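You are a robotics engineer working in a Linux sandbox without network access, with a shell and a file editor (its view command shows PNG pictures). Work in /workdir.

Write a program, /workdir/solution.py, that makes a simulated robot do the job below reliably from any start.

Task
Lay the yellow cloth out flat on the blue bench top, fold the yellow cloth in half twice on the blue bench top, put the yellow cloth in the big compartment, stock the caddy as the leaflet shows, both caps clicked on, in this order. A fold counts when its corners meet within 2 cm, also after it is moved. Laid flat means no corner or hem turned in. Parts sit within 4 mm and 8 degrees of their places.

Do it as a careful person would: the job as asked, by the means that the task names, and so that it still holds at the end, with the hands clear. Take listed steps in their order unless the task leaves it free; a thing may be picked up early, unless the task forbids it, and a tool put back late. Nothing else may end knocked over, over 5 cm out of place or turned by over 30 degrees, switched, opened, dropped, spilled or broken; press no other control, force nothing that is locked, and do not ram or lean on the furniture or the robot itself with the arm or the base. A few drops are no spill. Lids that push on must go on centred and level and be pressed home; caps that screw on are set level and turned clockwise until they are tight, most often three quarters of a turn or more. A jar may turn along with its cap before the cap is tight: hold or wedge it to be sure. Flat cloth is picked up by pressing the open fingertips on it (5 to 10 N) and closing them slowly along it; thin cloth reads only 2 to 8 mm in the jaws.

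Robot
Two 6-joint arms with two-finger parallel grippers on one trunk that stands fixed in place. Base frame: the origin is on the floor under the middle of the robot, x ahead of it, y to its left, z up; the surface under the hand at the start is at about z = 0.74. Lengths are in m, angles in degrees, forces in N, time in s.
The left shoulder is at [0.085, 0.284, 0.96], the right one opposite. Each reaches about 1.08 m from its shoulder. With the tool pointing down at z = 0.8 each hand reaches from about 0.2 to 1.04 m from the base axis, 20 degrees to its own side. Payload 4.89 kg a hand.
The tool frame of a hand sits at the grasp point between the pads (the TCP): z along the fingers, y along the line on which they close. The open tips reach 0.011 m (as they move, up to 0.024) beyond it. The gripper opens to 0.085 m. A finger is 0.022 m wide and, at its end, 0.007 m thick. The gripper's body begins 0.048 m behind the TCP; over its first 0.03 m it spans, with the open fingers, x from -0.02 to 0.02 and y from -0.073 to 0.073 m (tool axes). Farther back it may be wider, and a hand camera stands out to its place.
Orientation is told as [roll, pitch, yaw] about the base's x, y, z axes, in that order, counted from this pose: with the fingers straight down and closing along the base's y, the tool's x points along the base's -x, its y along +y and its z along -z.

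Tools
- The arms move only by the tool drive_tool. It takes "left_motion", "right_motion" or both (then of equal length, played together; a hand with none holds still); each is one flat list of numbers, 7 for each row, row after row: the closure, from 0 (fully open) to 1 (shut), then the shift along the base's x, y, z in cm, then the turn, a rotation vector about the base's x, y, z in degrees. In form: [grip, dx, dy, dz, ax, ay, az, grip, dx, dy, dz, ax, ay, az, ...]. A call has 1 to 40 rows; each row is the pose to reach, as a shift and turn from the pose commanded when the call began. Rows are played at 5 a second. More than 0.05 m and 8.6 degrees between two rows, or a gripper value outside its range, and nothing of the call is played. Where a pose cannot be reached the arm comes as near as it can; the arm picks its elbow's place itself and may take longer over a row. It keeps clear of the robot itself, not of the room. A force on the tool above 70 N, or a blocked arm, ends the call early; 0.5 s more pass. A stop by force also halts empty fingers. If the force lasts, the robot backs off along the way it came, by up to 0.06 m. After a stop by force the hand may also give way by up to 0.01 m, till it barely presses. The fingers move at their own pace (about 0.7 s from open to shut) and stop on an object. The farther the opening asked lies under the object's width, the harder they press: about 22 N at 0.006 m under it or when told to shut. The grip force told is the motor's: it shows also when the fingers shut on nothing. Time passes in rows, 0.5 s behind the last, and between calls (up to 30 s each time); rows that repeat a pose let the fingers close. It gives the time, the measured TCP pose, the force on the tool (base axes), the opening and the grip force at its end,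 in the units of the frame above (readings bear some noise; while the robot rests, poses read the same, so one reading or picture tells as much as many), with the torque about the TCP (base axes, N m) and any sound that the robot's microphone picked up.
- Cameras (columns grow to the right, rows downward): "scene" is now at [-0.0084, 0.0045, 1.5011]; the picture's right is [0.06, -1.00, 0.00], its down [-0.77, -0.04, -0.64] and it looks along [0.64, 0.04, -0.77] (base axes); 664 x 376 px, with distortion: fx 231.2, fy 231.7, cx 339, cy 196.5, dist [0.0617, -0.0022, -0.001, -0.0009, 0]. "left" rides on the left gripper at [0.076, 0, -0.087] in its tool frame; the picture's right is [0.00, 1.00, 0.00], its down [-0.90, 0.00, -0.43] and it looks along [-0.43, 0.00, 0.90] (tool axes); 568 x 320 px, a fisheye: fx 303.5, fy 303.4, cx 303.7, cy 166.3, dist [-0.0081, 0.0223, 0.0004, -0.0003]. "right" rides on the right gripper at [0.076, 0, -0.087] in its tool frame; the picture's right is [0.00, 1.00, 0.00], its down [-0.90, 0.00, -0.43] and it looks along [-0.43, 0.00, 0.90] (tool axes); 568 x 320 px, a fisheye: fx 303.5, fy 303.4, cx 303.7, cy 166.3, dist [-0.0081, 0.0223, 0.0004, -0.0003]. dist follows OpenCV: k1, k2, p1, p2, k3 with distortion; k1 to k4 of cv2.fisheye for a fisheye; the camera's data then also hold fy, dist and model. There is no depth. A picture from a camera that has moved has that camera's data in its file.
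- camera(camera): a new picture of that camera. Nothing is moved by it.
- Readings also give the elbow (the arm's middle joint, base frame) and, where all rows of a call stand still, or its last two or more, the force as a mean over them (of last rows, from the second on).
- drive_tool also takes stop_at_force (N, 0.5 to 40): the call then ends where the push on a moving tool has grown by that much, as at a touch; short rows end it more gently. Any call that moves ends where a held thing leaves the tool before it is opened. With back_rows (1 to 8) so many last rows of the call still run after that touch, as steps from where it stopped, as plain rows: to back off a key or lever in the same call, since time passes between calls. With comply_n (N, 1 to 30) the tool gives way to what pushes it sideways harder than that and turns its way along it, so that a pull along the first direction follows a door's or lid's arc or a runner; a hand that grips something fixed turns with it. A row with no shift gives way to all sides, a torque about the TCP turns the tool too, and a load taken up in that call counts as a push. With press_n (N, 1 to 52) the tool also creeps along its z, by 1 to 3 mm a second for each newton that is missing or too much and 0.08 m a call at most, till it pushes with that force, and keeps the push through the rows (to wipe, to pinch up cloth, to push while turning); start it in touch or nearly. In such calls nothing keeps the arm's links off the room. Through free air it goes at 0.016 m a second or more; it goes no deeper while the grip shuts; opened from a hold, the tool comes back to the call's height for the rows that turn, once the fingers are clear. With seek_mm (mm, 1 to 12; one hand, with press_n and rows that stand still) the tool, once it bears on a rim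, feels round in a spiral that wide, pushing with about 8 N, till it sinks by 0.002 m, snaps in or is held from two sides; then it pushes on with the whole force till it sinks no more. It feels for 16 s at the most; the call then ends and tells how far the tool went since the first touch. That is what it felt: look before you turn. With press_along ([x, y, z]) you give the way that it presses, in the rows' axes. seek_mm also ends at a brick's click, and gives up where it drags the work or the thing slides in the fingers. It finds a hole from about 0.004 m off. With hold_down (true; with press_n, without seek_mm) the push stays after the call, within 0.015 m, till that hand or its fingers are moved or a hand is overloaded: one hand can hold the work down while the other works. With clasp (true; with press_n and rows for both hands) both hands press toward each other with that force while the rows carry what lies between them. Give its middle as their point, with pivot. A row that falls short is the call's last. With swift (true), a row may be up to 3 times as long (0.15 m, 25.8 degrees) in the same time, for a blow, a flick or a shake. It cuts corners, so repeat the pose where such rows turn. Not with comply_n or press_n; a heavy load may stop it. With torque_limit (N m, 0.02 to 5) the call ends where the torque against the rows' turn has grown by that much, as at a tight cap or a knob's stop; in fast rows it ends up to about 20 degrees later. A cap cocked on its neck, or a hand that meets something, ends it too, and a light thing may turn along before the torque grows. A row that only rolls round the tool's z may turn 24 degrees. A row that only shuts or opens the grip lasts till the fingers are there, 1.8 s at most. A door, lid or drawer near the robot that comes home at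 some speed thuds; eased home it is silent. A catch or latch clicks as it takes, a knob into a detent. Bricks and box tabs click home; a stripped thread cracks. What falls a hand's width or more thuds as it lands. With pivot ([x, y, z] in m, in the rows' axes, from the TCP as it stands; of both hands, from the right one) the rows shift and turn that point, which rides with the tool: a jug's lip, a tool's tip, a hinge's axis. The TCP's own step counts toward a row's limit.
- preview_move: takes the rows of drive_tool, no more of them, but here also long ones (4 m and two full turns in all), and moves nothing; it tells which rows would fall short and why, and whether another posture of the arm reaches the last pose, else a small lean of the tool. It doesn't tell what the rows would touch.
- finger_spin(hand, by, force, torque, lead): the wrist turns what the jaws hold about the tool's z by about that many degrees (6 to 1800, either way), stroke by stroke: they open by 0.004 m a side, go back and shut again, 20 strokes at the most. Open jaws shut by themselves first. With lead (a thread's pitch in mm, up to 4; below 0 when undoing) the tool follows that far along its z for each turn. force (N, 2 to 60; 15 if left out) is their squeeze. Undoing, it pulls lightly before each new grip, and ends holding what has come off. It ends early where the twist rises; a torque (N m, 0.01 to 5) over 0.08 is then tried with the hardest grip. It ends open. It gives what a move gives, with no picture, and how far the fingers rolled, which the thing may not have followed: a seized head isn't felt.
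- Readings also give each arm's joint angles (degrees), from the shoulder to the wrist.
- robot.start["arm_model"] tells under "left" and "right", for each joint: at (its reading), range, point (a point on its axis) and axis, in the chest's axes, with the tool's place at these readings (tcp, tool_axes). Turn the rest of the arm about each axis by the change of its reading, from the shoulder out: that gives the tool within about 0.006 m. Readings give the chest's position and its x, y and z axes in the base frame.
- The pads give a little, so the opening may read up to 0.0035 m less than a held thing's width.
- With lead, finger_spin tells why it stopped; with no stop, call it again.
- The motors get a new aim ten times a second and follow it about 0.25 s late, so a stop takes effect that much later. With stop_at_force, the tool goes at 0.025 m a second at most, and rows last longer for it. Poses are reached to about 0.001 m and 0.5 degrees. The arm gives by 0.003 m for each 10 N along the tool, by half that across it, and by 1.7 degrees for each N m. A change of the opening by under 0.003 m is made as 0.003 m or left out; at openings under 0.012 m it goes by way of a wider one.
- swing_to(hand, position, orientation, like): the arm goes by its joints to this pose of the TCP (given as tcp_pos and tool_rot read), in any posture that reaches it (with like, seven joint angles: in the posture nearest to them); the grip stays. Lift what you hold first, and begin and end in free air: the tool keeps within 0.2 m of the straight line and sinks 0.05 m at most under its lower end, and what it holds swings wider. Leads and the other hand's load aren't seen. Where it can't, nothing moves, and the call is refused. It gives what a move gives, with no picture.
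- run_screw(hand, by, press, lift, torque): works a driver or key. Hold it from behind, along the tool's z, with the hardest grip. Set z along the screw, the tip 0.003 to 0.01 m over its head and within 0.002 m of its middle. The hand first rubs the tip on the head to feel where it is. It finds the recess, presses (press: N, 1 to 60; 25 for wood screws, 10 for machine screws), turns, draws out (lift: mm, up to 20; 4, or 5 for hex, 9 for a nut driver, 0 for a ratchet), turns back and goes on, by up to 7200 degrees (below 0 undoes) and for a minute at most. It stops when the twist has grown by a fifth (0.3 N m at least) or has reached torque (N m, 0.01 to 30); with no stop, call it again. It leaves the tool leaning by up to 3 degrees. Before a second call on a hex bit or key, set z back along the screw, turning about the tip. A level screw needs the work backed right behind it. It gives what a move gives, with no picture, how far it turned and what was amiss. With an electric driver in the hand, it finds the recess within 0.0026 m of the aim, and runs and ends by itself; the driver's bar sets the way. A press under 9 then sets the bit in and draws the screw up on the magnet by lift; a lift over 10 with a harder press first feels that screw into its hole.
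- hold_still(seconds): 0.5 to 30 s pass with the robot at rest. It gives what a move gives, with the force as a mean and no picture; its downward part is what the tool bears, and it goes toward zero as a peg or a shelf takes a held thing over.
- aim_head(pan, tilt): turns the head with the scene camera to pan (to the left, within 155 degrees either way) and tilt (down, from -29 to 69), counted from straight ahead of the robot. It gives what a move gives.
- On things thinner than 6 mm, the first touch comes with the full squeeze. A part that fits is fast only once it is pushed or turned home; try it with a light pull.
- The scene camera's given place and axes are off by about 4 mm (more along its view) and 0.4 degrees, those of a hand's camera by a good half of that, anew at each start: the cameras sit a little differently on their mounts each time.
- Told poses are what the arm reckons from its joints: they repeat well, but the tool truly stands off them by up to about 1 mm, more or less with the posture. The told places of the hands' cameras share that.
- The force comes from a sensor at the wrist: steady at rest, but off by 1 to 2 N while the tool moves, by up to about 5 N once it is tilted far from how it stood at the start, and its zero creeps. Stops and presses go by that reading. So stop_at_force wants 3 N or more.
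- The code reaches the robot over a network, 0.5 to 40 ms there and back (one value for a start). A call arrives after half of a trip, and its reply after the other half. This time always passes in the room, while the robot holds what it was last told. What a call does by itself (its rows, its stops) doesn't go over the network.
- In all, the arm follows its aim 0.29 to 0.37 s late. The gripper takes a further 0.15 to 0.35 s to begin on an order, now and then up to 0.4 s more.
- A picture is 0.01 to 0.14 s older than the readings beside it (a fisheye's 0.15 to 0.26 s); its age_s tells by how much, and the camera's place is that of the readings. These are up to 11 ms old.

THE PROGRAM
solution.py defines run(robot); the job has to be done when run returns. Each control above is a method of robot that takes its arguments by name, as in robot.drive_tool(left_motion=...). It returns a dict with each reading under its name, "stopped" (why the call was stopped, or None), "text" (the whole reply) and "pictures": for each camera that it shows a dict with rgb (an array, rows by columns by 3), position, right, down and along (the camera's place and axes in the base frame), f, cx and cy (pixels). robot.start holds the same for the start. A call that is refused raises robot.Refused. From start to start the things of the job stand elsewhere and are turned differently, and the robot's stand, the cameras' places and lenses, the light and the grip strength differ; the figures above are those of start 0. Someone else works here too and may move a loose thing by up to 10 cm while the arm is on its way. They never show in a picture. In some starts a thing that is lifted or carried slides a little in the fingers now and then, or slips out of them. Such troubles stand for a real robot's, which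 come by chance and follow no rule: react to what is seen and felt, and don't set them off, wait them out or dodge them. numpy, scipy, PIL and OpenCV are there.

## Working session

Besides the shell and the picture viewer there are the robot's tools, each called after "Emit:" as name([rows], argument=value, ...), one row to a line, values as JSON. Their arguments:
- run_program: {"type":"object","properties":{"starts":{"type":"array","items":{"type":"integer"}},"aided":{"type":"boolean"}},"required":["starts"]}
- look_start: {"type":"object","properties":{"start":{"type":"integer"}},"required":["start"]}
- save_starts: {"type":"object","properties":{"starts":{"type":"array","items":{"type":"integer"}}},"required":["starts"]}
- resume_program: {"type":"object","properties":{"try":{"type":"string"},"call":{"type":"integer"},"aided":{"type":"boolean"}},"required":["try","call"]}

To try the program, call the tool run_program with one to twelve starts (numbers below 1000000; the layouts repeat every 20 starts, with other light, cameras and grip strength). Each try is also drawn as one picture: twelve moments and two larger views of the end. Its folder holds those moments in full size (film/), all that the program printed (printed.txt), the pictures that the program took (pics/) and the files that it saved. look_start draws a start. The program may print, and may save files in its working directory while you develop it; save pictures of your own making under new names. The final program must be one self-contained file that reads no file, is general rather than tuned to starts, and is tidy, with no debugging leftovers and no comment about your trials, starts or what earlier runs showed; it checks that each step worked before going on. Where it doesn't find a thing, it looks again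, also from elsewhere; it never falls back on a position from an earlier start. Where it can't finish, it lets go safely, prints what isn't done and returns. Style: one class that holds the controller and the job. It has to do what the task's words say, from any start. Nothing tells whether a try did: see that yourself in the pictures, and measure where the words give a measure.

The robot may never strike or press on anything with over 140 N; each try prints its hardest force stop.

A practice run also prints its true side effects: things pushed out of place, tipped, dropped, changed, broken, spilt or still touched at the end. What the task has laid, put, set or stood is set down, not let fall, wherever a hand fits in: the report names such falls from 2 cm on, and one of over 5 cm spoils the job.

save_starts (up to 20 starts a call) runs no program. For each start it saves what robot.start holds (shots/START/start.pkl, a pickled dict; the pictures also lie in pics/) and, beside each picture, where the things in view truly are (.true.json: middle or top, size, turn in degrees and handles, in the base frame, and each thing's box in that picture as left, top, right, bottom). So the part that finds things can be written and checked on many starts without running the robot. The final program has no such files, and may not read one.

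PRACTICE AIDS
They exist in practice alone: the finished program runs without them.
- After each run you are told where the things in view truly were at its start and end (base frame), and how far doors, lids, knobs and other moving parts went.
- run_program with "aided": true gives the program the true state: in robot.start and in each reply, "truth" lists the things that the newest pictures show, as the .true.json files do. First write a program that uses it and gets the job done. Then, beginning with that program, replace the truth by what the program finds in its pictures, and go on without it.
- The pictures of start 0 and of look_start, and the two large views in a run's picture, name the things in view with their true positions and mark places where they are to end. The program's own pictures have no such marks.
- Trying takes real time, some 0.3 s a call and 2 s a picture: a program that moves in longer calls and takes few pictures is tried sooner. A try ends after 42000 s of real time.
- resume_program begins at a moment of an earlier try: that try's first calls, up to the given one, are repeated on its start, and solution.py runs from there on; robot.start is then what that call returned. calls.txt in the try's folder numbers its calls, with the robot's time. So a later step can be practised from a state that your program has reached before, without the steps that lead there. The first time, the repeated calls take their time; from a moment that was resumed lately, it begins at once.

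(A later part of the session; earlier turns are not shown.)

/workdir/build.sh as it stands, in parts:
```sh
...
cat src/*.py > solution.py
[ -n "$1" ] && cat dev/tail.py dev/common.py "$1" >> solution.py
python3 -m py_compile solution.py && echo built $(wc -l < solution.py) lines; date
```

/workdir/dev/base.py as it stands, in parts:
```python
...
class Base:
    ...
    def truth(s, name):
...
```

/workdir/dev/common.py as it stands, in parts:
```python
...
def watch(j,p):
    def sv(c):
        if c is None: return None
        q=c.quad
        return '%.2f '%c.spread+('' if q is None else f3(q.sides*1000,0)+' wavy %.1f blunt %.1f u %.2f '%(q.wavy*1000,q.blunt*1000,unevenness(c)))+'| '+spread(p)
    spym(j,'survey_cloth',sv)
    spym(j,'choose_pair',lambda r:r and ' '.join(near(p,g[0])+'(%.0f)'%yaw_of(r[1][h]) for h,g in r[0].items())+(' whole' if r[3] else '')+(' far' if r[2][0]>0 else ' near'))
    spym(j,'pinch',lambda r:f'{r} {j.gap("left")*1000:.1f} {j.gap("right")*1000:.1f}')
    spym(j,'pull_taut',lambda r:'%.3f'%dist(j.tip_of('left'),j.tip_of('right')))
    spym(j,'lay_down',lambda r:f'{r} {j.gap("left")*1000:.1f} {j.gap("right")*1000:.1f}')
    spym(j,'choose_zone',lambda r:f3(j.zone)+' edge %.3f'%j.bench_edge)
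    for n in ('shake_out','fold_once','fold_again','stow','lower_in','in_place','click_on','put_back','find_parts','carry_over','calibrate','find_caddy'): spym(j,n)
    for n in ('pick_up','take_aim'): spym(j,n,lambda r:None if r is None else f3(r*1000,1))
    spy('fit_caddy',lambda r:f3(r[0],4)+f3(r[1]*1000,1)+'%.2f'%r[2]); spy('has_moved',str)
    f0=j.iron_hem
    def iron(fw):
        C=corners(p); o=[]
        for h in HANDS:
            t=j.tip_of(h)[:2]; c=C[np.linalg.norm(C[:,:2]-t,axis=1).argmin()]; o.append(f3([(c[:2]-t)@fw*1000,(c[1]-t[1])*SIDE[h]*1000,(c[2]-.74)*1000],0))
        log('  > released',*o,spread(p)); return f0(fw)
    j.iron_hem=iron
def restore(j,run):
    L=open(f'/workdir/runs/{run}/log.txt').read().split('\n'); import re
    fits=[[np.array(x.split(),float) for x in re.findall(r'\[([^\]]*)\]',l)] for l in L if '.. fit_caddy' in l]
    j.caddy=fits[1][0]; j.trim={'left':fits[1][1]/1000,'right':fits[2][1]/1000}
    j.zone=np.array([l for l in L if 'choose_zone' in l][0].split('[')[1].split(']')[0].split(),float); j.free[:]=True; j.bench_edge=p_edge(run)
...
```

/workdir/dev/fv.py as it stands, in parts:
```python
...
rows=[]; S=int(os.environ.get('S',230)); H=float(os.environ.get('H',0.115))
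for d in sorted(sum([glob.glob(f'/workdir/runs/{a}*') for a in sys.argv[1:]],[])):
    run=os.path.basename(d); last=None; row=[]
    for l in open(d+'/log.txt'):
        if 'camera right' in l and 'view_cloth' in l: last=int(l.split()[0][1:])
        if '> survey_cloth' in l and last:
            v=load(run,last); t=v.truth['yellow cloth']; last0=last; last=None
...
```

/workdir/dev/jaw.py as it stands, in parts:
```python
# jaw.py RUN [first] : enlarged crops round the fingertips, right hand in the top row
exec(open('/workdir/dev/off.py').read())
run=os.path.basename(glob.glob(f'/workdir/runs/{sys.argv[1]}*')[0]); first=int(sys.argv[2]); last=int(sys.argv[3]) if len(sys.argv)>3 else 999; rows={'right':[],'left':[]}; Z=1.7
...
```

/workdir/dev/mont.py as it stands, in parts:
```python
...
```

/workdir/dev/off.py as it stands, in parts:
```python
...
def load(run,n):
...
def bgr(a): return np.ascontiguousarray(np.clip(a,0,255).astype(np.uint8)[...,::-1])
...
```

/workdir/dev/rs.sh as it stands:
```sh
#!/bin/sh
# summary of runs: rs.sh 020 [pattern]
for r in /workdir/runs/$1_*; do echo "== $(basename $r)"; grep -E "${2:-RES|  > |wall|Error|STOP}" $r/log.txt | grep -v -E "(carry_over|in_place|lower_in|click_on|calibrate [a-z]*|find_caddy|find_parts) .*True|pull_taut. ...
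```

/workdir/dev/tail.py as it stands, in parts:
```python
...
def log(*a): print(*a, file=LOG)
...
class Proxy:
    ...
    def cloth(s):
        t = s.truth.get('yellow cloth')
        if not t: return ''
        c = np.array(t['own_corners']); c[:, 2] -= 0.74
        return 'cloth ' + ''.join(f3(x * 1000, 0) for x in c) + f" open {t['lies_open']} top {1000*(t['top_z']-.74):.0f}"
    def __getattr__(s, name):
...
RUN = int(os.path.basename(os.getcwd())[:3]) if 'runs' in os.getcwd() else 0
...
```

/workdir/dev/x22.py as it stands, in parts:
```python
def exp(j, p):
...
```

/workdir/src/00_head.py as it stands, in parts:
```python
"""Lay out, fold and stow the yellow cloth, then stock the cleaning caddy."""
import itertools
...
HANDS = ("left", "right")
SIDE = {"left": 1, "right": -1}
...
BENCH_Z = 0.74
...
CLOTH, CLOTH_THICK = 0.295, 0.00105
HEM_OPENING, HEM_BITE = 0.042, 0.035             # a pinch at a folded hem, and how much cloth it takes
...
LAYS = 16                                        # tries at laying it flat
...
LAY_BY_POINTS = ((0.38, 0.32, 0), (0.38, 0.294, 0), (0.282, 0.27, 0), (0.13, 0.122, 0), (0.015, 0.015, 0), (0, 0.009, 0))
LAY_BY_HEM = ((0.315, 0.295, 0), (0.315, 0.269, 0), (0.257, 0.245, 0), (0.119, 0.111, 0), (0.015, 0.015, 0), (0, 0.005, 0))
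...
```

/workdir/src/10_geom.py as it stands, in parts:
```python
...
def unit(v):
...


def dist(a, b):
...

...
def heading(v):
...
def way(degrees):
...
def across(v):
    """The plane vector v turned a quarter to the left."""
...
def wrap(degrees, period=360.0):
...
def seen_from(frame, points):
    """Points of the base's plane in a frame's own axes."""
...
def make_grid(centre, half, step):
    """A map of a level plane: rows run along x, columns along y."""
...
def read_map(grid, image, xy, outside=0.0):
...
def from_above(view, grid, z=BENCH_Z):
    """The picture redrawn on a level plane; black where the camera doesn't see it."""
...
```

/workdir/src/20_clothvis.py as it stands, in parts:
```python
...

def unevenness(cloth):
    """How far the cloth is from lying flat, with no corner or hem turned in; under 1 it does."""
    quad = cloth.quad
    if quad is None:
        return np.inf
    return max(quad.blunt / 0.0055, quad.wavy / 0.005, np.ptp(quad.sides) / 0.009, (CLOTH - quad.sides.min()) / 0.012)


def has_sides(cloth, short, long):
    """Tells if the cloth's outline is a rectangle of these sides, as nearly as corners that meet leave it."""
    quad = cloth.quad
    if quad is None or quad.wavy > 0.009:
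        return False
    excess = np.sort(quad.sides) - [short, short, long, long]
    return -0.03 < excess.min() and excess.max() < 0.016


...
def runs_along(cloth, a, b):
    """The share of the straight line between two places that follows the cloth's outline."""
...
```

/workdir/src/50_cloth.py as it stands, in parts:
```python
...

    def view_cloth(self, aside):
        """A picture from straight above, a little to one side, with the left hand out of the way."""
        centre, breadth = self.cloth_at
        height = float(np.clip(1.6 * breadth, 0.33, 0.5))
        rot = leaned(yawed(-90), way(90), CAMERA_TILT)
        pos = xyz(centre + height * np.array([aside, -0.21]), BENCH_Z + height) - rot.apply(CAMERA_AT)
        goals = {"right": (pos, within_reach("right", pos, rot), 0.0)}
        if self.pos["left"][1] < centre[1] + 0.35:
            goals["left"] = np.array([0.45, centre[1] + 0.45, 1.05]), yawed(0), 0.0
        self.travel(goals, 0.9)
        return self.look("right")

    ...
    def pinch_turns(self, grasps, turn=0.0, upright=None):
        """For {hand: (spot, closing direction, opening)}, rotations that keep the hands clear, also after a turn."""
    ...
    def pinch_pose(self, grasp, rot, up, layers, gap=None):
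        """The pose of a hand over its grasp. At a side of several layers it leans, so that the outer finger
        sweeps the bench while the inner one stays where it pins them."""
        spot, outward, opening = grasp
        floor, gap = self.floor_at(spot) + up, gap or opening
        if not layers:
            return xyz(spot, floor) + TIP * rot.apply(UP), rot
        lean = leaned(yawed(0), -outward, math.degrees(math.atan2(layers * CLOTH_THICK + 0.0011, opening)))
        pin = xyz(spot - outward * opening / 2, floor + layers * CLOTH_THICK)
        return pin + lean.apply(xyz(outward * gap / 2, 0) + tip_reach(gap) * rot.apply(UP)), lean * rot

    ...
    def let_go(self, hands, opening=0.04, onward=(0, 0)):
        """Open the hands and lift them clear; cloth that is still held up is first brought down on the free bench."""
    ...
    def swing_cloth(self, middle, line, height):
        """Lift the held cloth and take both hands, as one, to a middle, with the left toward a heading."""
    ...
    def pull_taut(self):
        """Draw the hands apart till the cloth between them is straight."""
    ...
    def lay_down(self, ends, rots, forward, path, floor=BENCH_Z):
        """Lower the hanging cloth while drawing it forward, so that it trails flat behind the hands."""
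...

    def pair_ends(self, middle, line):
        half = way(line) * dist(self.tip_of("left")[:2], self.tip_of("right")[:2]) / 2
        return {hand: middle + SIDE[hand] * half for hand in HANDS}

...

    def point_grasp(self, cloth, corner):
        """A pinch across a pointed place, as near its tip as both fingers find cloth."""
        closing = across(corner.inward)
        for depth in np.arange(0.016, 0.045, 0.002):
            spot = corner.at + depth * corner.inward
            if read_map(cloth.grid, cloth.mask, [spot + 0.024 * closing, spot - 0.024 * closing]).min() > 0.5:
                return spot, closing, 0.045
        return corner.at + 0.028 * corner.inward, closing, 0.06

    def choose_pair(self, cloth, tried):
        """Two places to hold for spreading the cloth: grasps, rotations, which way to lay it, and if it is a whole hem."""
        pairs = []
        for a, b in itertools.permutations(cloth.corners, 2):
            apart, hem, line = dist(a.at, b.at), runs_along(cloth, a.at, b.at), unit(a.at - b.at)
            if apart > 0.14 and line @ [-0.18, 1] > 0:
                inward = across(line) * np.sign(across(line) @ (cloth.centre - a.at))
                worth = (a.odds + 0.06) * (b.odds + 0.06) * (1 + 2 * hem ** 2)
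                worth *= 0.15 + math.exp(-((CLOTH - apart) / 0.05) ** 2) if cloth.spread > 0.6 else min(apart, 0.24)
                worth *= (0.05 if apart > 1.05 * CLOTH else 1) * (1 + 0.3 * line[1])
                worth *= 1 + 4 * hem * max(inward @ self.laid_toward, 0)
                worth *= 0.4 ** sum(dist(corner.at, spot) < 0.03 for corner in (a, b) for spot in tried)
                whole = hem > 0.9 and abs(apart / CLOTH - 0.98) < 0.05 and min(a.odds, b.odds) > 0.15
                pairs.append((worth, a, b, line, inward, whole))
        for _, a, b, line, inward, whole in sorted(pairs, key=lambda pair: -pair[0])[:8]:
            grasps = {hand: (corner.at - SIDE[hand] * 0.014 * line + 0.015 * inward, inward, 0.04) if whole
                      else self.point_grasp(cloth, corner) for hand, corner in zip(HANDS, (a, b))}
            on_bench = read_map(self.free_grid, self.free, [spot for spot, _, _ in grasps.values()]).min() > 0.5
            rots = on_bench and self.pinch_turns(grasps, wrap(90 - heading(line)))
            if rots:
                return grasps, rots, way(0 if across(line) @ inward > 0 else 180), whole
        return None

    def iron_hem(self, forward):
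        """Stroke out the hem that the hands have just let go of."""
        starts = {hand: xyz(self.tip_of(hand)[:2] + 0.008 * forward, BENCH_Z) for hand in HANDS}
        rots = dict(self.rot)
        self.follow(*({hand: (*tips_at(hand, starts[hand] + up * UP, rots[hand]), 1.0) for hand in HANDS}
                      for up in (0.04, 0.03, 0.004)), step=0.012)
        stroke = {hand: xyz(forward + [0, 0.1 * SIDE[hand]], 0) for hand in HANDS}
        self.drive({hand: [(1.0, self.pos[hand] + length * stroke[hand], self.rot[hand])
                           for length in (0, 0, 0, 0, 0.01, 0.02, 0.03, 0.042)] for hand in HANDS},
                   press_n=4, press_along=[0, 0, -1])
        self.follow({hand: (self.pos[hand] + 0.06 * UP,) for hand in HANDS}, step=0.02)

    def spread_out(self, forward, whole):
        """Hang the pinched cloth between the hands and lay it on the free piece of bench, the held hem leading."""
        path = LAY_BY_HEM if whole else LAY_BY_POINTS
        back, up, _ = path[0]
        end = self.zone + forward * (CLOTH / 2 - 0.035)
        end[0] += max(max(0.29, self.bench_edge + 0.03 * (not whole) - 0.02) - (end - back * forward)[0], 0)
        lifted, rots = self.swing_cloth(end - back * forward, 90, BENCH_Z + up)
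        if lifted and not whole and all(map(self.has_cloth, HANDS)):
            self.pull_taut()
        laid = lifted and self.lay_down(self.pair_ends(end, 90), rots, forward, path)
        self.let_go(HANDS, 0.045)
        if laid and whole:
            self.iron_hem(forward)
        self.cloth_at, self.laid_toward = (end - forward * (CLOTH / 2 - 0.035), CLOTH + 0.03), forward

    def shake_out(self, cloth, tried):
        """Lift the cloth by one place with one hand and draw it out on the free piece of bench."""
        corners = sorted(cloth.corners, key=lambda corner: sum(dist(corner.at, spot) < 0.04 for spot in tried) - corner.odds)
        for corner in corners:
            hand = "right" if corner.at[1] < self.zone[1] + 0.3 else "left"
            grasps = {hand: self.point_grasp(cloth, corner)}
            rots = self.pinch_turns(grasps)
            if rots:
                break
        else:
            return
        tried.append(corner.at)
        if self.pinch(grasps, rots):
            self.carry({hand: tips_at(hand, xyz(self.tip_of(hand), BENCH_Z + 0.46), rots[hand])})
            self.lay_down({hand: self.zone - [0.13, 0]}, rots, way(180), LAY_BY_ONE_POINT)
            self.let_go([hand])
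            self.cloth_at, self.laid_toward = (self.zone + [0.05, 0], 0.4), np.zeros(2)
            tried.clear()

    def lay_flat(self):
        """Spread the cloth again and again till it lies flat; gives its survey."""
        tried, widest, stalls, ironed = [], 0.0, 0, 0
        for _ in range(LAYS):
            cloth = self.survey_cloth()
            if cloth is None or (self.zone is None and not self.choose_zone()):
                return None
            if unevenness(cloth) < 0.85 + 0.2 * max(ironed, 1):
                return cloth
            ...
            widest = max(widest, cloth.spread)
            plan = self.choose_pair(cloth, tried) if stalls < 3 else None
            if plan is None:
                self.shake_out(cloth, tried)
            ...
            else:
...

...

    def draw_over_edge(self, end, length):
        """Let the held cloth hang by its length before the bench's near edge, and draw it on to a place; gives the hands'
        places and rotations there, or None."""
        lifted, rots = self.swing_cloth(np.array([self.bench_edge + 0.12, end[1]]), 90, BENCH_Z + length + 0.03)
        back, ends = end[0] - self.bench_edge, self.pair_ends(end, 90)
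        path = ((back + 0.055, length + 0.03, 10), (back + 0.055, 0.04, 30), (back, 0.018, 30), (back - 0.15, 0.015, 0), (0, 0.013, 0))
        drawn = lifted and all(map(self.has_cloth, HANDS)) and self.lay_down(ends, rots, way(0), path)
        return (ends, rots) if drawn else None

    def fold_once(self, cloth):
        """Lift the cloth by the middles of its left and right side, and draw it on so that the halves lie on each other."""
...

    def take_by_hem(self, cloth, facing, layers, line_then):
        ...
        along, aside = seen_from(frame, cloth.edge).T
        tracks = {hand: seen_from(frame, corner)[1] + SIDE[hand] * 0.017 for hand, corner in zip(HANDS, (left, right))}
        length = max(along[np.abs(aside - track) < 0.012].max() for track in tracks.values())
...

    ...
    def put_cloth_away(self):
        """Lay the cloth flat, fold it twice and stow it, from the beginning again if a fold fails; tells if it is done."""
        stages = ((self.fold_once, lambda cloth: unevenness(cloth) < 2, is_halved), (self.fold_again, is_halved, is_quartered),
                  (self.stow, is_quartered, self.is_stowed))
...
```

View /workdir/tmp/a.png

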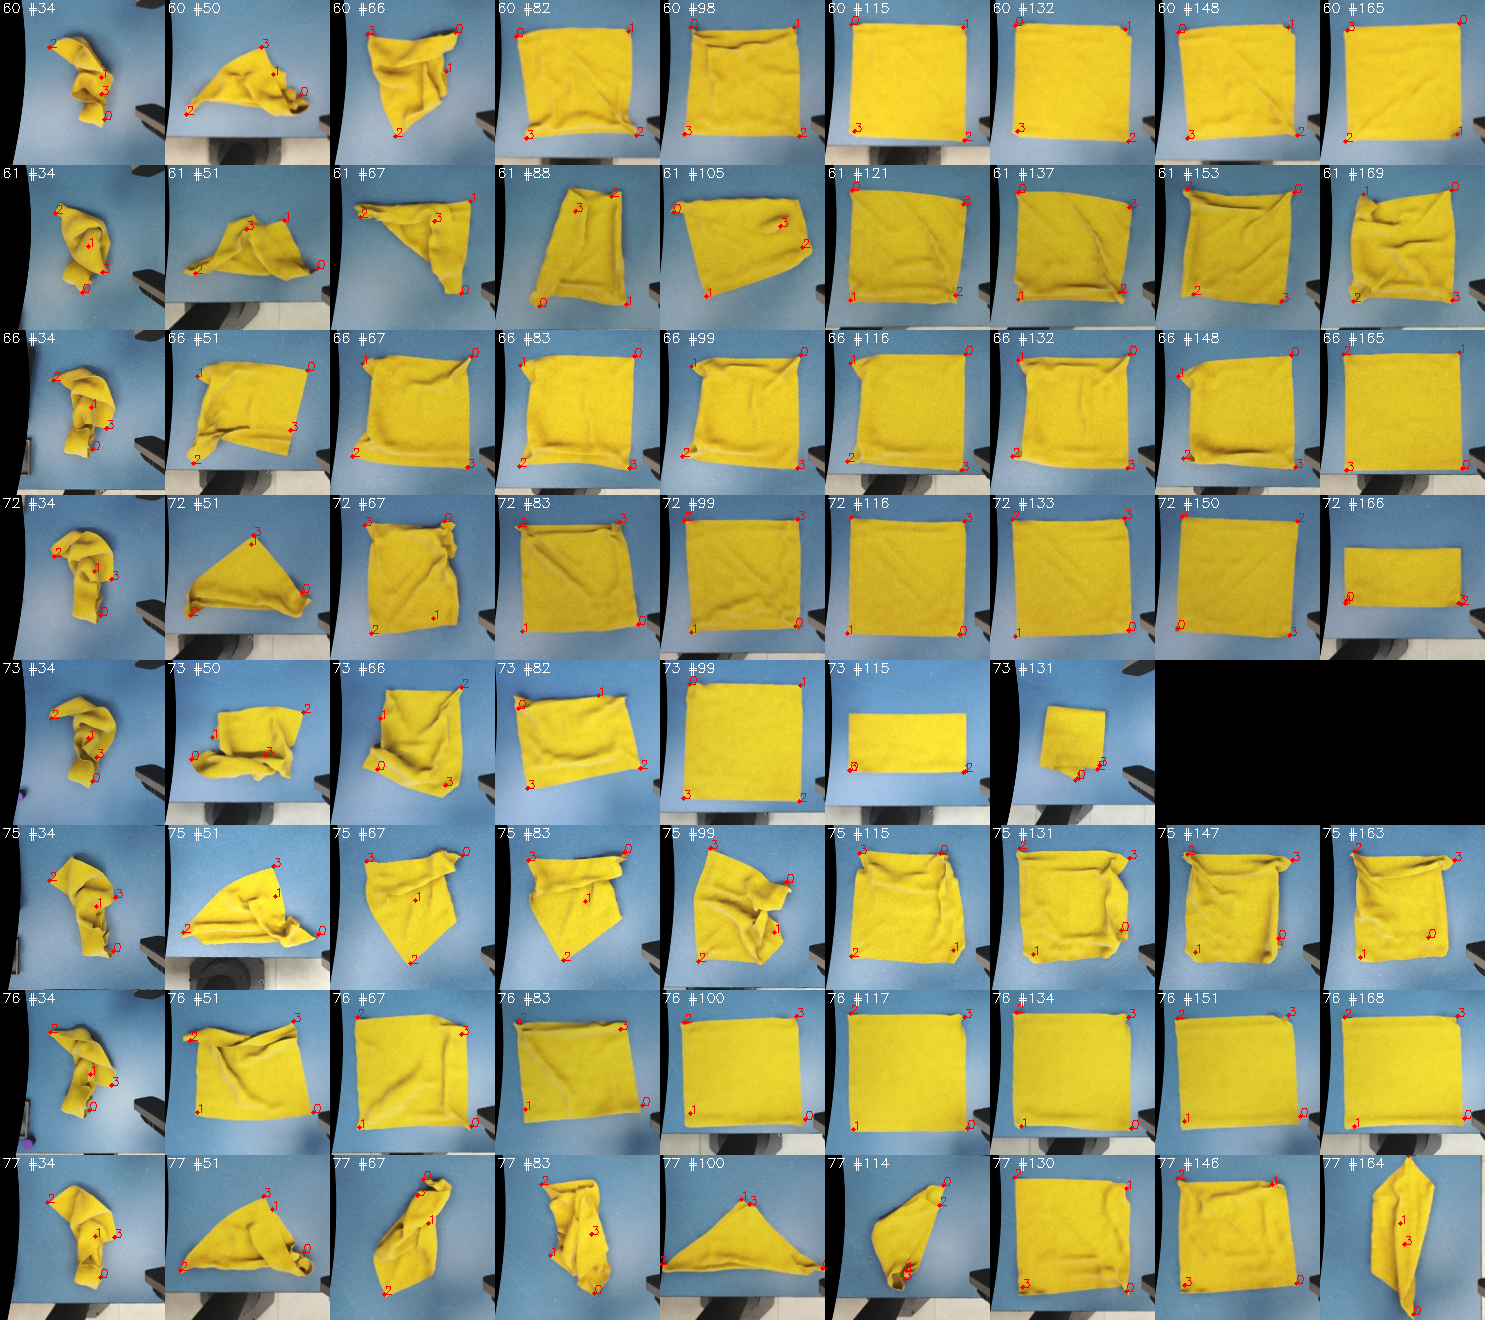

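```bash
cd /workdir && cat > dev/cv.py <<'E'
# cv.py RUN... : corner close-ups of nearly flat surveys
exec(open('/workdir/dev/off.py').read())
rows=[]; lo=float(os.environ.get('LO',.93))
for d in sorted(sum([glob.glob(f'/workdir/runs/{a}*') for a in sys.argv[1:]],[])):
    run=os.path.basename(d); last=None
    for l in open(d+'/log.txt'):
        if 'camera right' in l and 'view_cloth' in l: last=int(l.split()[0][1:])
        if '> survey_cloth' in l and last:
            v=load(run,last); t=v.truth['yellow cloth']; n=last; last=None
            if t['lies_open']<lo: continue
            C=np.array(t['own_corners']); ims=[]; w=l.split('->')[1].split('|')[0].replace('wavy','w').replace('blunt','b')
            for c in C:
                g=make_grid(c[:2]+.012*unit(C[:,:2].mean(0)-c[:2]),.035,.07/84); im=bgr(from_above(v,g,.743)[::-1,::-1]); q=tuple(int(x) for x in (np.array(g.shape)-1-(c[:2]-g.corner)/g.step)[::-1]); cv2.circle(im,q,1,(0,0,255),-1); cv2.putText(im,'%.0f'%(1000*(c[2]-.74)),(32,46),0,.4,(0,0,200),1); ims.append(im)
            im=np.vstack([np.zeros((14,340,3),np.uint8),np.hstack(ims+[np.zeros((84,4,3),np.uint8)])]); cv2.putText(im,f'{run[9:]}#{n}{w[5:]}',(0,10),0,.36,(255,255,255),1); rows.append(im)
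n=4; rows+=[rows[0]*0]*(-len(rows)%n)
cv2.imwrite('/workdir/tmp/a.png',np.vstack([np.hstack(rows[i:i+n]) for i in range(0,len(rows),n)]))
E
python3 dev/cv.py 021 028
```

```text
(no output)
```

View /workdir/tmp/a.png

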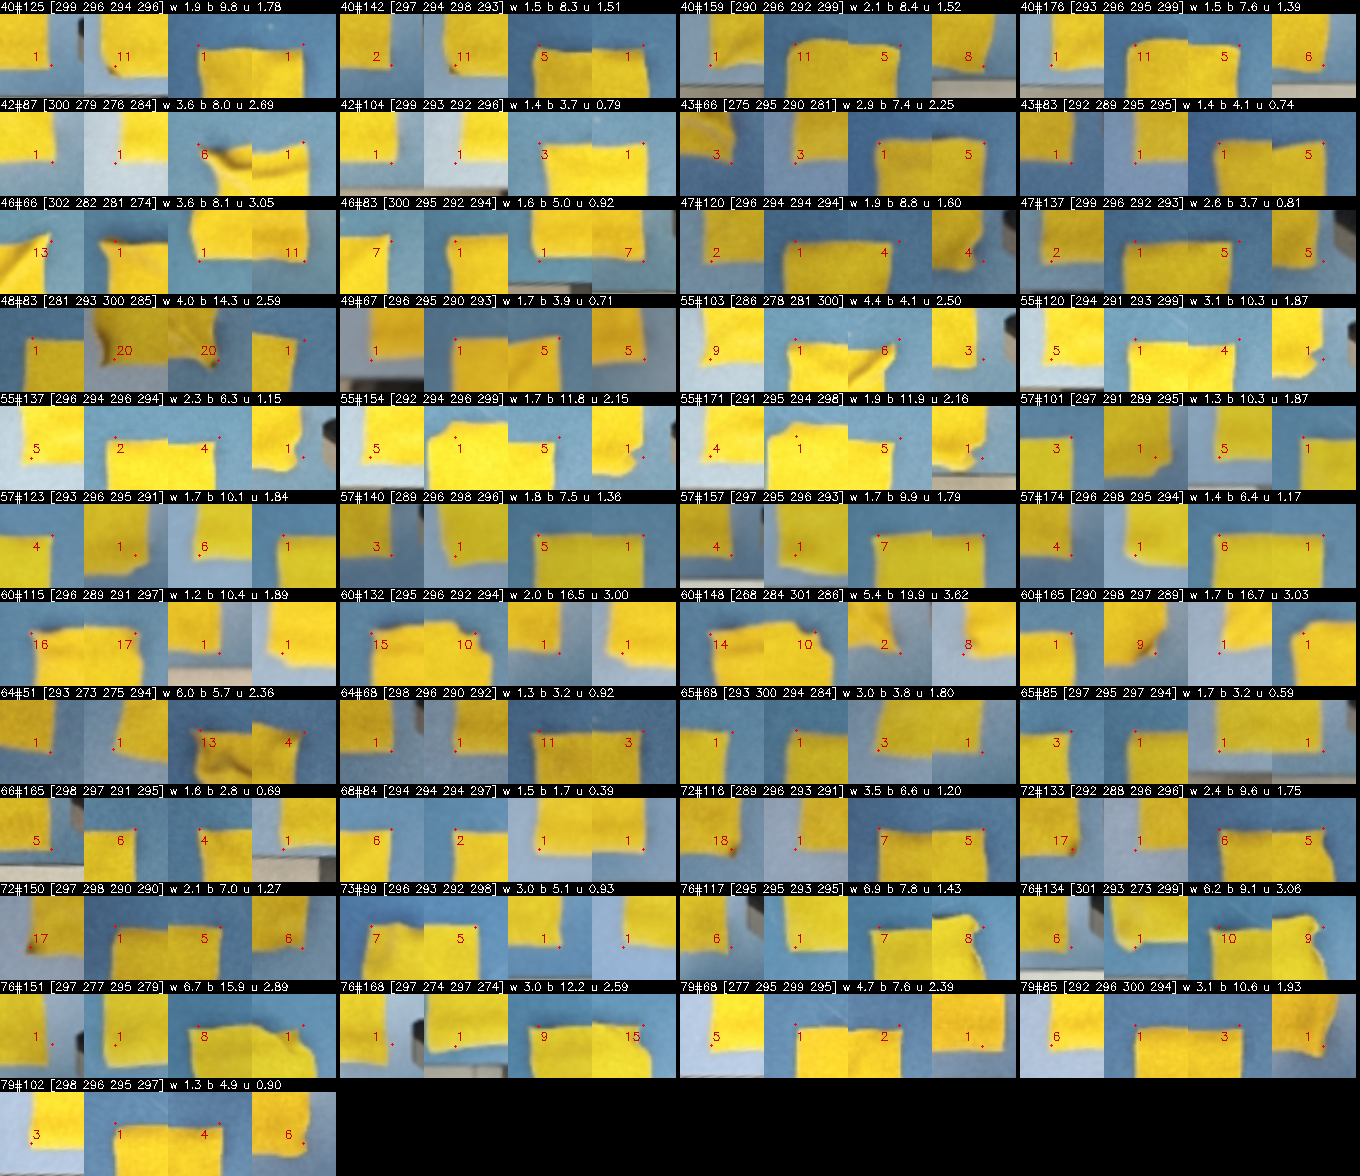

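```bash
cd /workdir
python3 - <<'E'
import re
p='src/50_cloth.py'; s=open(p).read()
a=s.index('    def point_grasp(self'); b=s.index('    def iron_hem(self')
s=s[:a]+'''    def point_grasp(self, cloth, corner):
        """A pinch across a pointed place, short of its tip, where both fingers find cloth."""
        closing = across(corner.inward)
        for depth in np.arange(0.016 + 0.014 * (corner.odds > 0.2), 0.045, 0.002):
            spot = corner.at + depth * corner.inward
            if read_map(cloth.grid, cloth.mask, [spot + 0.024 * closing, spot - 0.024 * closing]).min() > 0.5:
                return spot, closing, 0.045
        return corner.at + 0.028 * corner.inward, closing, 0.06

    def hem_grasp(self, cloth, corner, other, outward):
        """A pinch across a straight piece of hem, near a corner but clear of its tip; None if there is no such piece."""
        line = unit(other - corner)
        along, out = (cloth.edge - corner) @ line, (cloth.edge - corner) @ outward
        for inset in np.arange(0.03, 0.075, 0.006):
            hem = out[(np.abs(out) < 0.04) & (np.abs(along - inset) < 0.011)]
            if len(hem) and np.ptp(hem) < 0.006:
                return corner + inset * line + (hem.max() - 0.015) * outward, outward, 0.04
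        return None

    def holds(self, cloth, tried):
        """Ways to hold the cloth with both hands: their worth, the grasps, the side's outward direction, if it is a hem."""
        sides = []
        if cloth.quad and cloth.spread > 0.72:
            ends = [SimpleNamespace(at=at, odds=max(corner.odds * (dist(corner.at, at) < 0.015) for corner in cloth.corners))
                    for at in cloth.quad.corners]
            sides = [(ends[k], ends[(k + step) % 4], True) for k in range(4) for step in (1, -1)]
        for a, b, is_side in sides + [(a, b, False) for a, b in itertools.permutations(cloth.corners, 2)]:
            apart, hem, line = dist(a.at, b.at), runs_along(cloth, a.at, b.at), unit(a.at - b.at)
            if apart < 0.14 or line @ [-0.18, 1] <= 0:
                continue
            outward = across(line) * np.sign(across(line) @ (a.at - cloth.centre))
            worth = (a.odds + 0.06 + 0.3 * is_side) * (b.odds + 0.06 + 0.3 * is_side) * (1 + 2 * hem ** 2)
            worth *= 0.15 + math.exp(-((CLOTH - apart) / 0.05) ** 2) if cloth.spread > 0.6 else min(apart, 0.24)
            worth *= (0.05 if apart > 1.05 * CLOTH else 1) * (1 + 0.3 * line[1])
            worth *= 4 ** -(hem * outward @ self.laid_toward)
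            worth *= 0.4 ** sum(dist(corner.at, spot) < 0.04 for corner in (a, b) for spot in tried)
            grasps = [self.hem_grasp(cloth, one.at, other.at, outward) for one, other in ((a, b), (b, a))]
            true_hem = hem > 0.9 and abs(apart / CLOTH - 0.97) < 0.06 and min(a.odds, b.odds) > 0.15
            if all(grasps) and (true_hem or is_side and hem > 0.7 and 0.8 < apart / CLOTH < 1.06):
                yield worth * (10 if cloth.spread > 0.72 else 1.5), grasps, outward, True
            elif not is_side:
                yield worth, [self.point_grasp(cloth, corner) for corner in (a, b)], outward, False

    def choose_hold(self, cloth, tried):
        """The best hold within reach: grasps, rotations, which way to lay the cloth the same side up, and if it is a hem."""
        for _, (left, right), outward, by_hem in sorted(self.holds(cloth, tried), key=lambda hold: -hold[0])[:10]:
            grasps, turn = {"left": left, "right": right}, wrap(90 - heading(left[0] - right[0]))
            on_bench = read_map(self.free_grid, self.free, [left[0], right[0]]).min() > 0.5
            rots = on_bench and self.pinch_turns(grasps, turn)
            if rots:
                return grasps, rots, way(0 if way(heading(outward) + turn)[0] > 0 else 180), by_hem
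        return None

'''+s[b:]
a=s.index('    def spread_out(self'); b=s.index('    def shake_out(self')
s=s[:a]+'''    def spread_out(self, forward, by_hem):
        """Hang the pinched cloth between the hands and lay it on the free piece of bench, the held side leading."""
        path = LAY_BY_HEM if by_hem else LAY_BY_POINTS
        back, up, _ = path[0]
        end = self.zone + forward * (CLOTH / 2 - HEM_BITE)
        lifted, rots = self.swing_cloth(self.over_edge(end) if forward[0] > 0 else end - back * forward, 90, BENCH_Z + up)
        if lifted and all(map(self.has_cloth, HANDS)):
            self.pull_taut()
        if forward[0] > 0:
            held = all(map(self.has_cloth, HANDS))
            path = self.edge_path(end, up) + path[-1:] if held else ((end[0] - self.over_edge(end)[0], up, 0),) + path[-2:]
        laid = lifted and self.lay_down(self.pair_ends(end, 90), rots, forward, path)
        self.let_go(HANDS, 0.045)
        if laid and by_hem:
            self.iron_hem(forward)
        self.cloth_at, self.laid_toward = (self.zone, CLOTH + 0.03), forward

'''+s[b:]
a=s.index('    def draw_over_edge(self'); b=s.index('    def fold_once(self')
s=s[:a]+'''    def draw_over_edge(self, end, length):
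        """Let the held cloth hang by its length before the bench's near edge, and draw it on to a place; gives the hands'
        places and rotations there, or None."""
        lifted, rots = self.swing_cloth(self.over_edge(end), 90, BENCH_Z + length + 0.03)
        ends = self.pair_ends(end, 90)
        drawn = lifted and all(map(self.has_cloth, HANDS)) and self.lay_down(ends, rots, way(0), self.edge_path(end, length + 0.03))
        return (ends, rots) if drawn else None

'''+s[b:]
s=s.replace('''    def pair_ends(self''','''    def over_edge(self, end):
        """Where the cloth waits, still over the bench, before it is drawn over the near edge to a place."""
        return np.array([self.bench_edge + 0.12, end[1]])

    def edge_path(self, end, height):
        """The way out past the bench's near edge, down, and on to a place; the edge smooths what trails over it."""
        back = end[0] - self.bench_edge
        return (back + 0.055, height, 10), (back + 0.055, 0.04, 30), (back, 0.018, 30), (back - 0.15, 0.015, 0), (0, 0.013, 0)

    def pair_ends(self''')
s=s.replace("if unevenness(cloth) < 0.85 + 0.2 * max(ironed, 1):","if is_flat(cloth, max(ironed - 1, 0)):")
s=s.replace("self.choose_pair(cloth, tried)","self.choose_hold(cloth, tried)")
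s=s.replace("lambda cloth: unevenness(cloth) < 2","lambda cloth: is_flat(cloth, LAYS)")
s=s.replace("layers * CLOTH_THICK + 0.0011, opening","layers * (CLOTH_THICK + 0.0003), opening")
s=s.replace("tracks = {hand: seen_from(frame, corner)[1] + SIDE[hand] * 0.017","tracks = {hand: seen_from(frame, corner)[1] + SIDE[hand] * 0.018")
open(p,'w').write(s)
p='src/20_clothvis.py'; s=open(p).read()
a=s.index('def unevenness('); b=s.index('def has_sides(')
s=s[:a]+'''def is_flat(cloth, retries):
    """Tells if the cloth lies flat, no corner or hem turned in. A tip that stays curled through retries is let pass."""
    quad, leeway = cloth.quad, min(retries, 3)
    return (quad is not None and quad.sides.min() > CLOTH - 0.01 and np.ptp(quad.sides) < 0.011
            and quad.blunt < 0.007 + 0.0016 * leeway and quad.wavy < 0.005 + 0.0008 * leeway)


'''+s[b:]
open(p,'w').write(s)
p='dev/common.py'; s=open(p).read()
s=s.replace("' wavy %.1f blunt %.1f u %.2f '%(q.wavy*1000,q.blunt*1000,unevenness(c))","' wavy %.1f blunt %.1f '%(q.wavy*1000,q.blunt*1000)").replace("'choose_pair'","'choose_hold'")
open(p,'w').write(s)
E
sed -i 's/choose_pair/choose_hold/' dev/rs.sh; grep -n "LAY_BY_HEM =\|LAY_BY_POINTS =" src/00_head.py; sed -n 115,298p src/60_stock.py
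```

```text
32:LAY_BY_POINTS = ((0.38, 0.32, 0), (0.38, 0.294, 0), (0.282, 0.27, 0), (0.13, 0.122, 0), (0.015, 0.015, 0), (0, 0.009, 0))
33:LAY_BY_HEM = ((0.315, 0.295, 0), (0.315, 0.269, 0), (0.257, 0.245, 0), (0.119, 0.111, 0), (0.015, 0.015, 0), (0, 0.005, 0))
    # ------------------------------------------------------------ stocking the caddy

    def best_pose(self, choices, opening, floor, obstacles):
        """Of (cost, positions, rotation) for the left hand, the one that has the most room for the least cost."""
        obstacles = obstacles[np.linalg.norm(obstacles[:, :2] - choices[0][1][0][:2], axis=1) < 0.35]
        best = (-np.inf, None, None)
        for cost, places, rot in sorted(choices, key=lambda choice: choice[0]):
            if best[0] > 0.012 - cost:
                break
            room = min(hand_clearance(obstacles, pos, rot, opening) for pos in places)
            worth = min(room, 0.004) + min(room, 0.012) / 1.5 - cost
            worth -= 10 * max(floor + 0.0015 - hand_points(places[0], rot, opening)[:, 2].min(), 0)
            worth -= max(0.02 - arm_slack("left", xyz(places[-1], 0.96), rot), 0)
            best = max(best, (worth, places, rot), key=lambda choice: choice[0])
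        return best[1:]

    def choose_grasp(self, name):
        """The left hand's pose for taking a part: upright from any side, or leaning over the top of a lying one."""
        part, (foot, axis) = PARTS[name], self.parts[name]
        if axis[2] > 0.7:
            turns = [(2e-5 * abs(yaw), yawed(yaw) * pitched(part.lean)) for yaw in range(-100, 101, 10)]
        else:
            turns = [(1e-4 * (60 - lean), yawed(heading(axis)) * pitched(lean)) for lean in (60, 50, 40)]
        grip = foot + part.grip * axis
        choices = [(cost + 0.2 * abs(aside) + 0.3 * less,
                    [grip + rot.apply([aside, 0, tip_reach(part.width) - part.depth + less])], rot)
                   for cost, rot in turns for aside in (0, -0.005, 0.005)
                   for less in np.arange(0, 0.0061 if axis[2] > 0.7 else 0.0141, 0.002)]
        return self.best_pose(choices, part.width + 0.011, self.floor_at(foot[:2]), self.obstacles(name))

    def holds(self, name):
        return abs(self.gap("left") - PARTS[name].width + PARTS[name].squeeze / 2) < PARTS[name].squeeze / 2 + 0.003 and (
            self.reading["left_grasp_force"] > 2)

    def pick_up(self, name):
        """Take a part with the left hand; gives its pose in the hand's axes, or None."""
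        part, opening = PARTS[name], closure(PARTS[name].width + 0.011)
        for _ in range(3):
            planned = self.parts[name]
            (pos,), rot = self.choose_grasp(name)
            top = max(planned[0][2] + part.height * planned[1][2], planned[0][2] + part.width / 2)
            above = (top + 0.015 - hand_points(pos, rot, part.width)[:, 2].min()) * UP
            self.travel({"left": (pos + above, rot, opening)}, 0.91)
            pose = self.measure(name, planned, 0.025)
            if pose is None:
                break
            self.parts[name] = pose
            if dist(pose[0], planned[0]) > 0.005:
                continue
            pos = pos + pose[0] - planned[0]
            down = self.follow({"left": (pos + 0.9 * above,)}, {"left": (pos,)}, step=0.005, stop_at_force=6)
            close_by = self.measure(name, pose, 0.012)
            if down and close_by and dist(close_by[0], pose[0]) < 0.003:
                self.follow(*[{"left": (None, None, closure(part.width - part.squeeze))}] * 2)
                pos, rot = self.measured("left")
                if self.holds(name) and self.move("left", pos + 0.02 * UP, step=0.007) and self.holds(name):
                    return rot.inv().apply([(pose[0] + close_by[0]) / 2 - pos, pose[1]])
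                self.move("left", grip=opening)
            self.move("left", pos + above, step=0.02)
        self.parts.pop(name)
        return None

    def seat_of(self, name):
        """Where a part's foot belongs, and the height at which it meets its hole or neck."""
        if name in CAP_SEATS:
            base, seat = CAP_SEATS[name]
            return self.parts[base][0] + seat * UP, CADDY_FLOOR + PARTS[base].height
        return xyz(placed(self.caddy, HOLES[name][:2]), CADDY_FLOOR), INSERT_TOP

    def carry_over(self, name, hold, seat, rim):
        """Take the held part, upright and from the roomiest side, to where the camera sees past it to its seat."""
        choices = []
        for yaw in range(-110, 111, 10):
            rot = yawed(yaw) * pitched(-math.degrees(math.atan2(hold[1][0], hold[1][2])))
            home, sight = seat - rot.apply(hold[0]), rot.apply([0.3, 0, -1])
            above = home + (max(rim + 0.05, 0.87) - seat[2]) * UP
            camera = above + rot.apply(CAMERA_AT)
            aside = seat - camera - sight * (rim - camera[2]) / sight[2]
            choices.append((2e-5 * abs(yaw), [home, home + 0.03 * UP, above, above + xyz(aside, 0)], rot))
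        places, rot = self.best_pose(choices, PARTS[name].width + 0.011, BENCH_Z,
                                     self.obstacles(name, *CAP_SEATS.get(name, ())))
        return self.travel({"left": (places[-1], rot)}, 0.878 + places[0][2] - seat[2]) and self.holds(name)

    def take_aim(self, name, hold):
        """Measure the held part and its hole or neck in one picture; gives the hold anew, None if the seat is gone."""
        view = study(self.look("left"), self.white)
        if name in CAP_SEATS:
            base = CAP_SEATS[name][0]
            pose = self.measure(base, self.parts[base], 0.005, view, floor=INSERT_TOP)
            if pose is None:
                return None
            self.parts[base] = pose
        else:
            frame, _, share = fit_caddy([view], self.caddy, self.empty_holes(), 0.003)
            if share < 0.3:
                return None
            self.caddy = frame
        pos, rot = self.measured("left")
        pose = self.measure(name, (pos + rot.apply(hold[0]), UP), 0.006, view, directions=(rot.apply([0, 1, 0]), UP))
        return hold if pose is None else np.array([rot.inv().apply(pose[0] - pos), hold[1]])

    def lower_in(self, name, hold):
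        """Lower the held part into its hole or onto its neck, feeling round if it bears on the rim."""
        seat, rim = self.seat_of(name)
        home = seat - self.rot["left"].apply(hold[0])
        ring = [0.0013 * way(angle) for angle in range(0, 360, 60)] + [0.0026 * way(angle) for angle in range(15, 360, 30)]

        def height():
            return self.measured("left")[0][2] - home[2]

        for aside in [np.zeros(2)] + (ring if name in CAP_SEATS else []):
            goal = home + xyz(aside, 0)
            self.follow({"left": (xyz(goal, self.pos["left"][2] + 0.003),)},
                        {"left": (goal + (rim - seat[2] + 0.005) * UP,)}, step=0.015)
            self.move("left", goal - 0.004 * UP, step=0.003, stop_at_force=5)
            if name not in CAP_SEATS and height() > 0.008 and self.holds(name):
                self.press(["left"], 10, 5, seek_mm=5)
            if not self.holds(name) or height() < (0.0045 if name in CAP_SEATS else 0.008):
                return self.holds(name)
        return False

    def release(self, name):
        part = PARTS[name]
        self.move("left", grip=closure(part.width + 0.011))
        self.move("left", self.pos["left"] + (part.height - part.grip + part.depth + 0.022) * UP, step=0.015)

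    def put_back(self, name, hold):
        """Stand the held part where it was taken from."""
        spot = middle_of(PARTS[name], self.parts[name])[:2]
        foot = xyz(spot, self.floor_at(spot))
        if self.carry_over(name, hold, foot, foot[2]):
            home = foot - self.rot["left"].apply(hold[0])
            self.follow({"left": (xyz(home, self.pos["left"][2]),)}, {"left": (home + 0.03 * UP,)}, step=0.02)
            self.move("left", home - 0.006 * UP, step=0.003, stop_at_force=4)
        self.release(name)
        self.parts[name] = foot, UP

    def in_place(self, name, view=None):
        """Tells if the left camera sees a part standing where it belongs."""
        seat = self.seat_of(name)[0]
        pose = self.measure(name, (seat, UP), 0.008, view, floor=INSERT_TOP)
        if pose is None or dist(pose[0], seat) > 0.0035:
            return False
        self.parts[name] = pose
        return True

    def click_on(self, name):
        """Press on a seated cap with the shut fingertips, harder and harder, till it clicks."""
        clicks = self.clicks
        top = self.parts[name][0] + (PARTS[name].height + TIP) * UP
        self.follow({"left": (top + 0.015 * UP, yawed(yaw_of(self.rot["left"])), 1.0)}, {"left": (None, None, 1.0)})
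        self.move("left", top + 0.003 * UP, step=0.004)
        for force in (10, 22, 36, 52, 52):
            if self.clicks == clicks:
                self.press(["left"], force, 6)
        self.move("left", self.pos["left"] + 0.035 * UP, step=0.012)
        return self.clicks > clicks

    def stock(self, name):
        """Bring one part to its place in the caddy; tells if it is there, and clicked on if it is a cap."""
        if name in CAP_SEATS and CAP_SEATS[name][0] not in self.stocked:
            return False
        for _ in range(5):
            if name not in self.parts and not self.find_parts([name]):
                return False
            hold = self.pick_up(name)
            if hold is None:
                continue
            clicks, aimed = self.clicks, None
            if self.carry_over(name, hold, *self.seat_of(name)):
                aimed = self.take_aim(name, hold)
            if aimed is not None and self.lower_in(name, aimed):
                self.release(name)
                if self.in_place(name):
                    self.stocked.add(name)
                    return name not in CAP_SEATS or self.clicks > clicks or self.click_on(name)
                self.parts.pop(name)
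            elif self.holds(name):
                self.put_back(name, hold)
                self.find_caddy()
            else:
                self.release(name)
                self.parts.pop(name)
        return False
```

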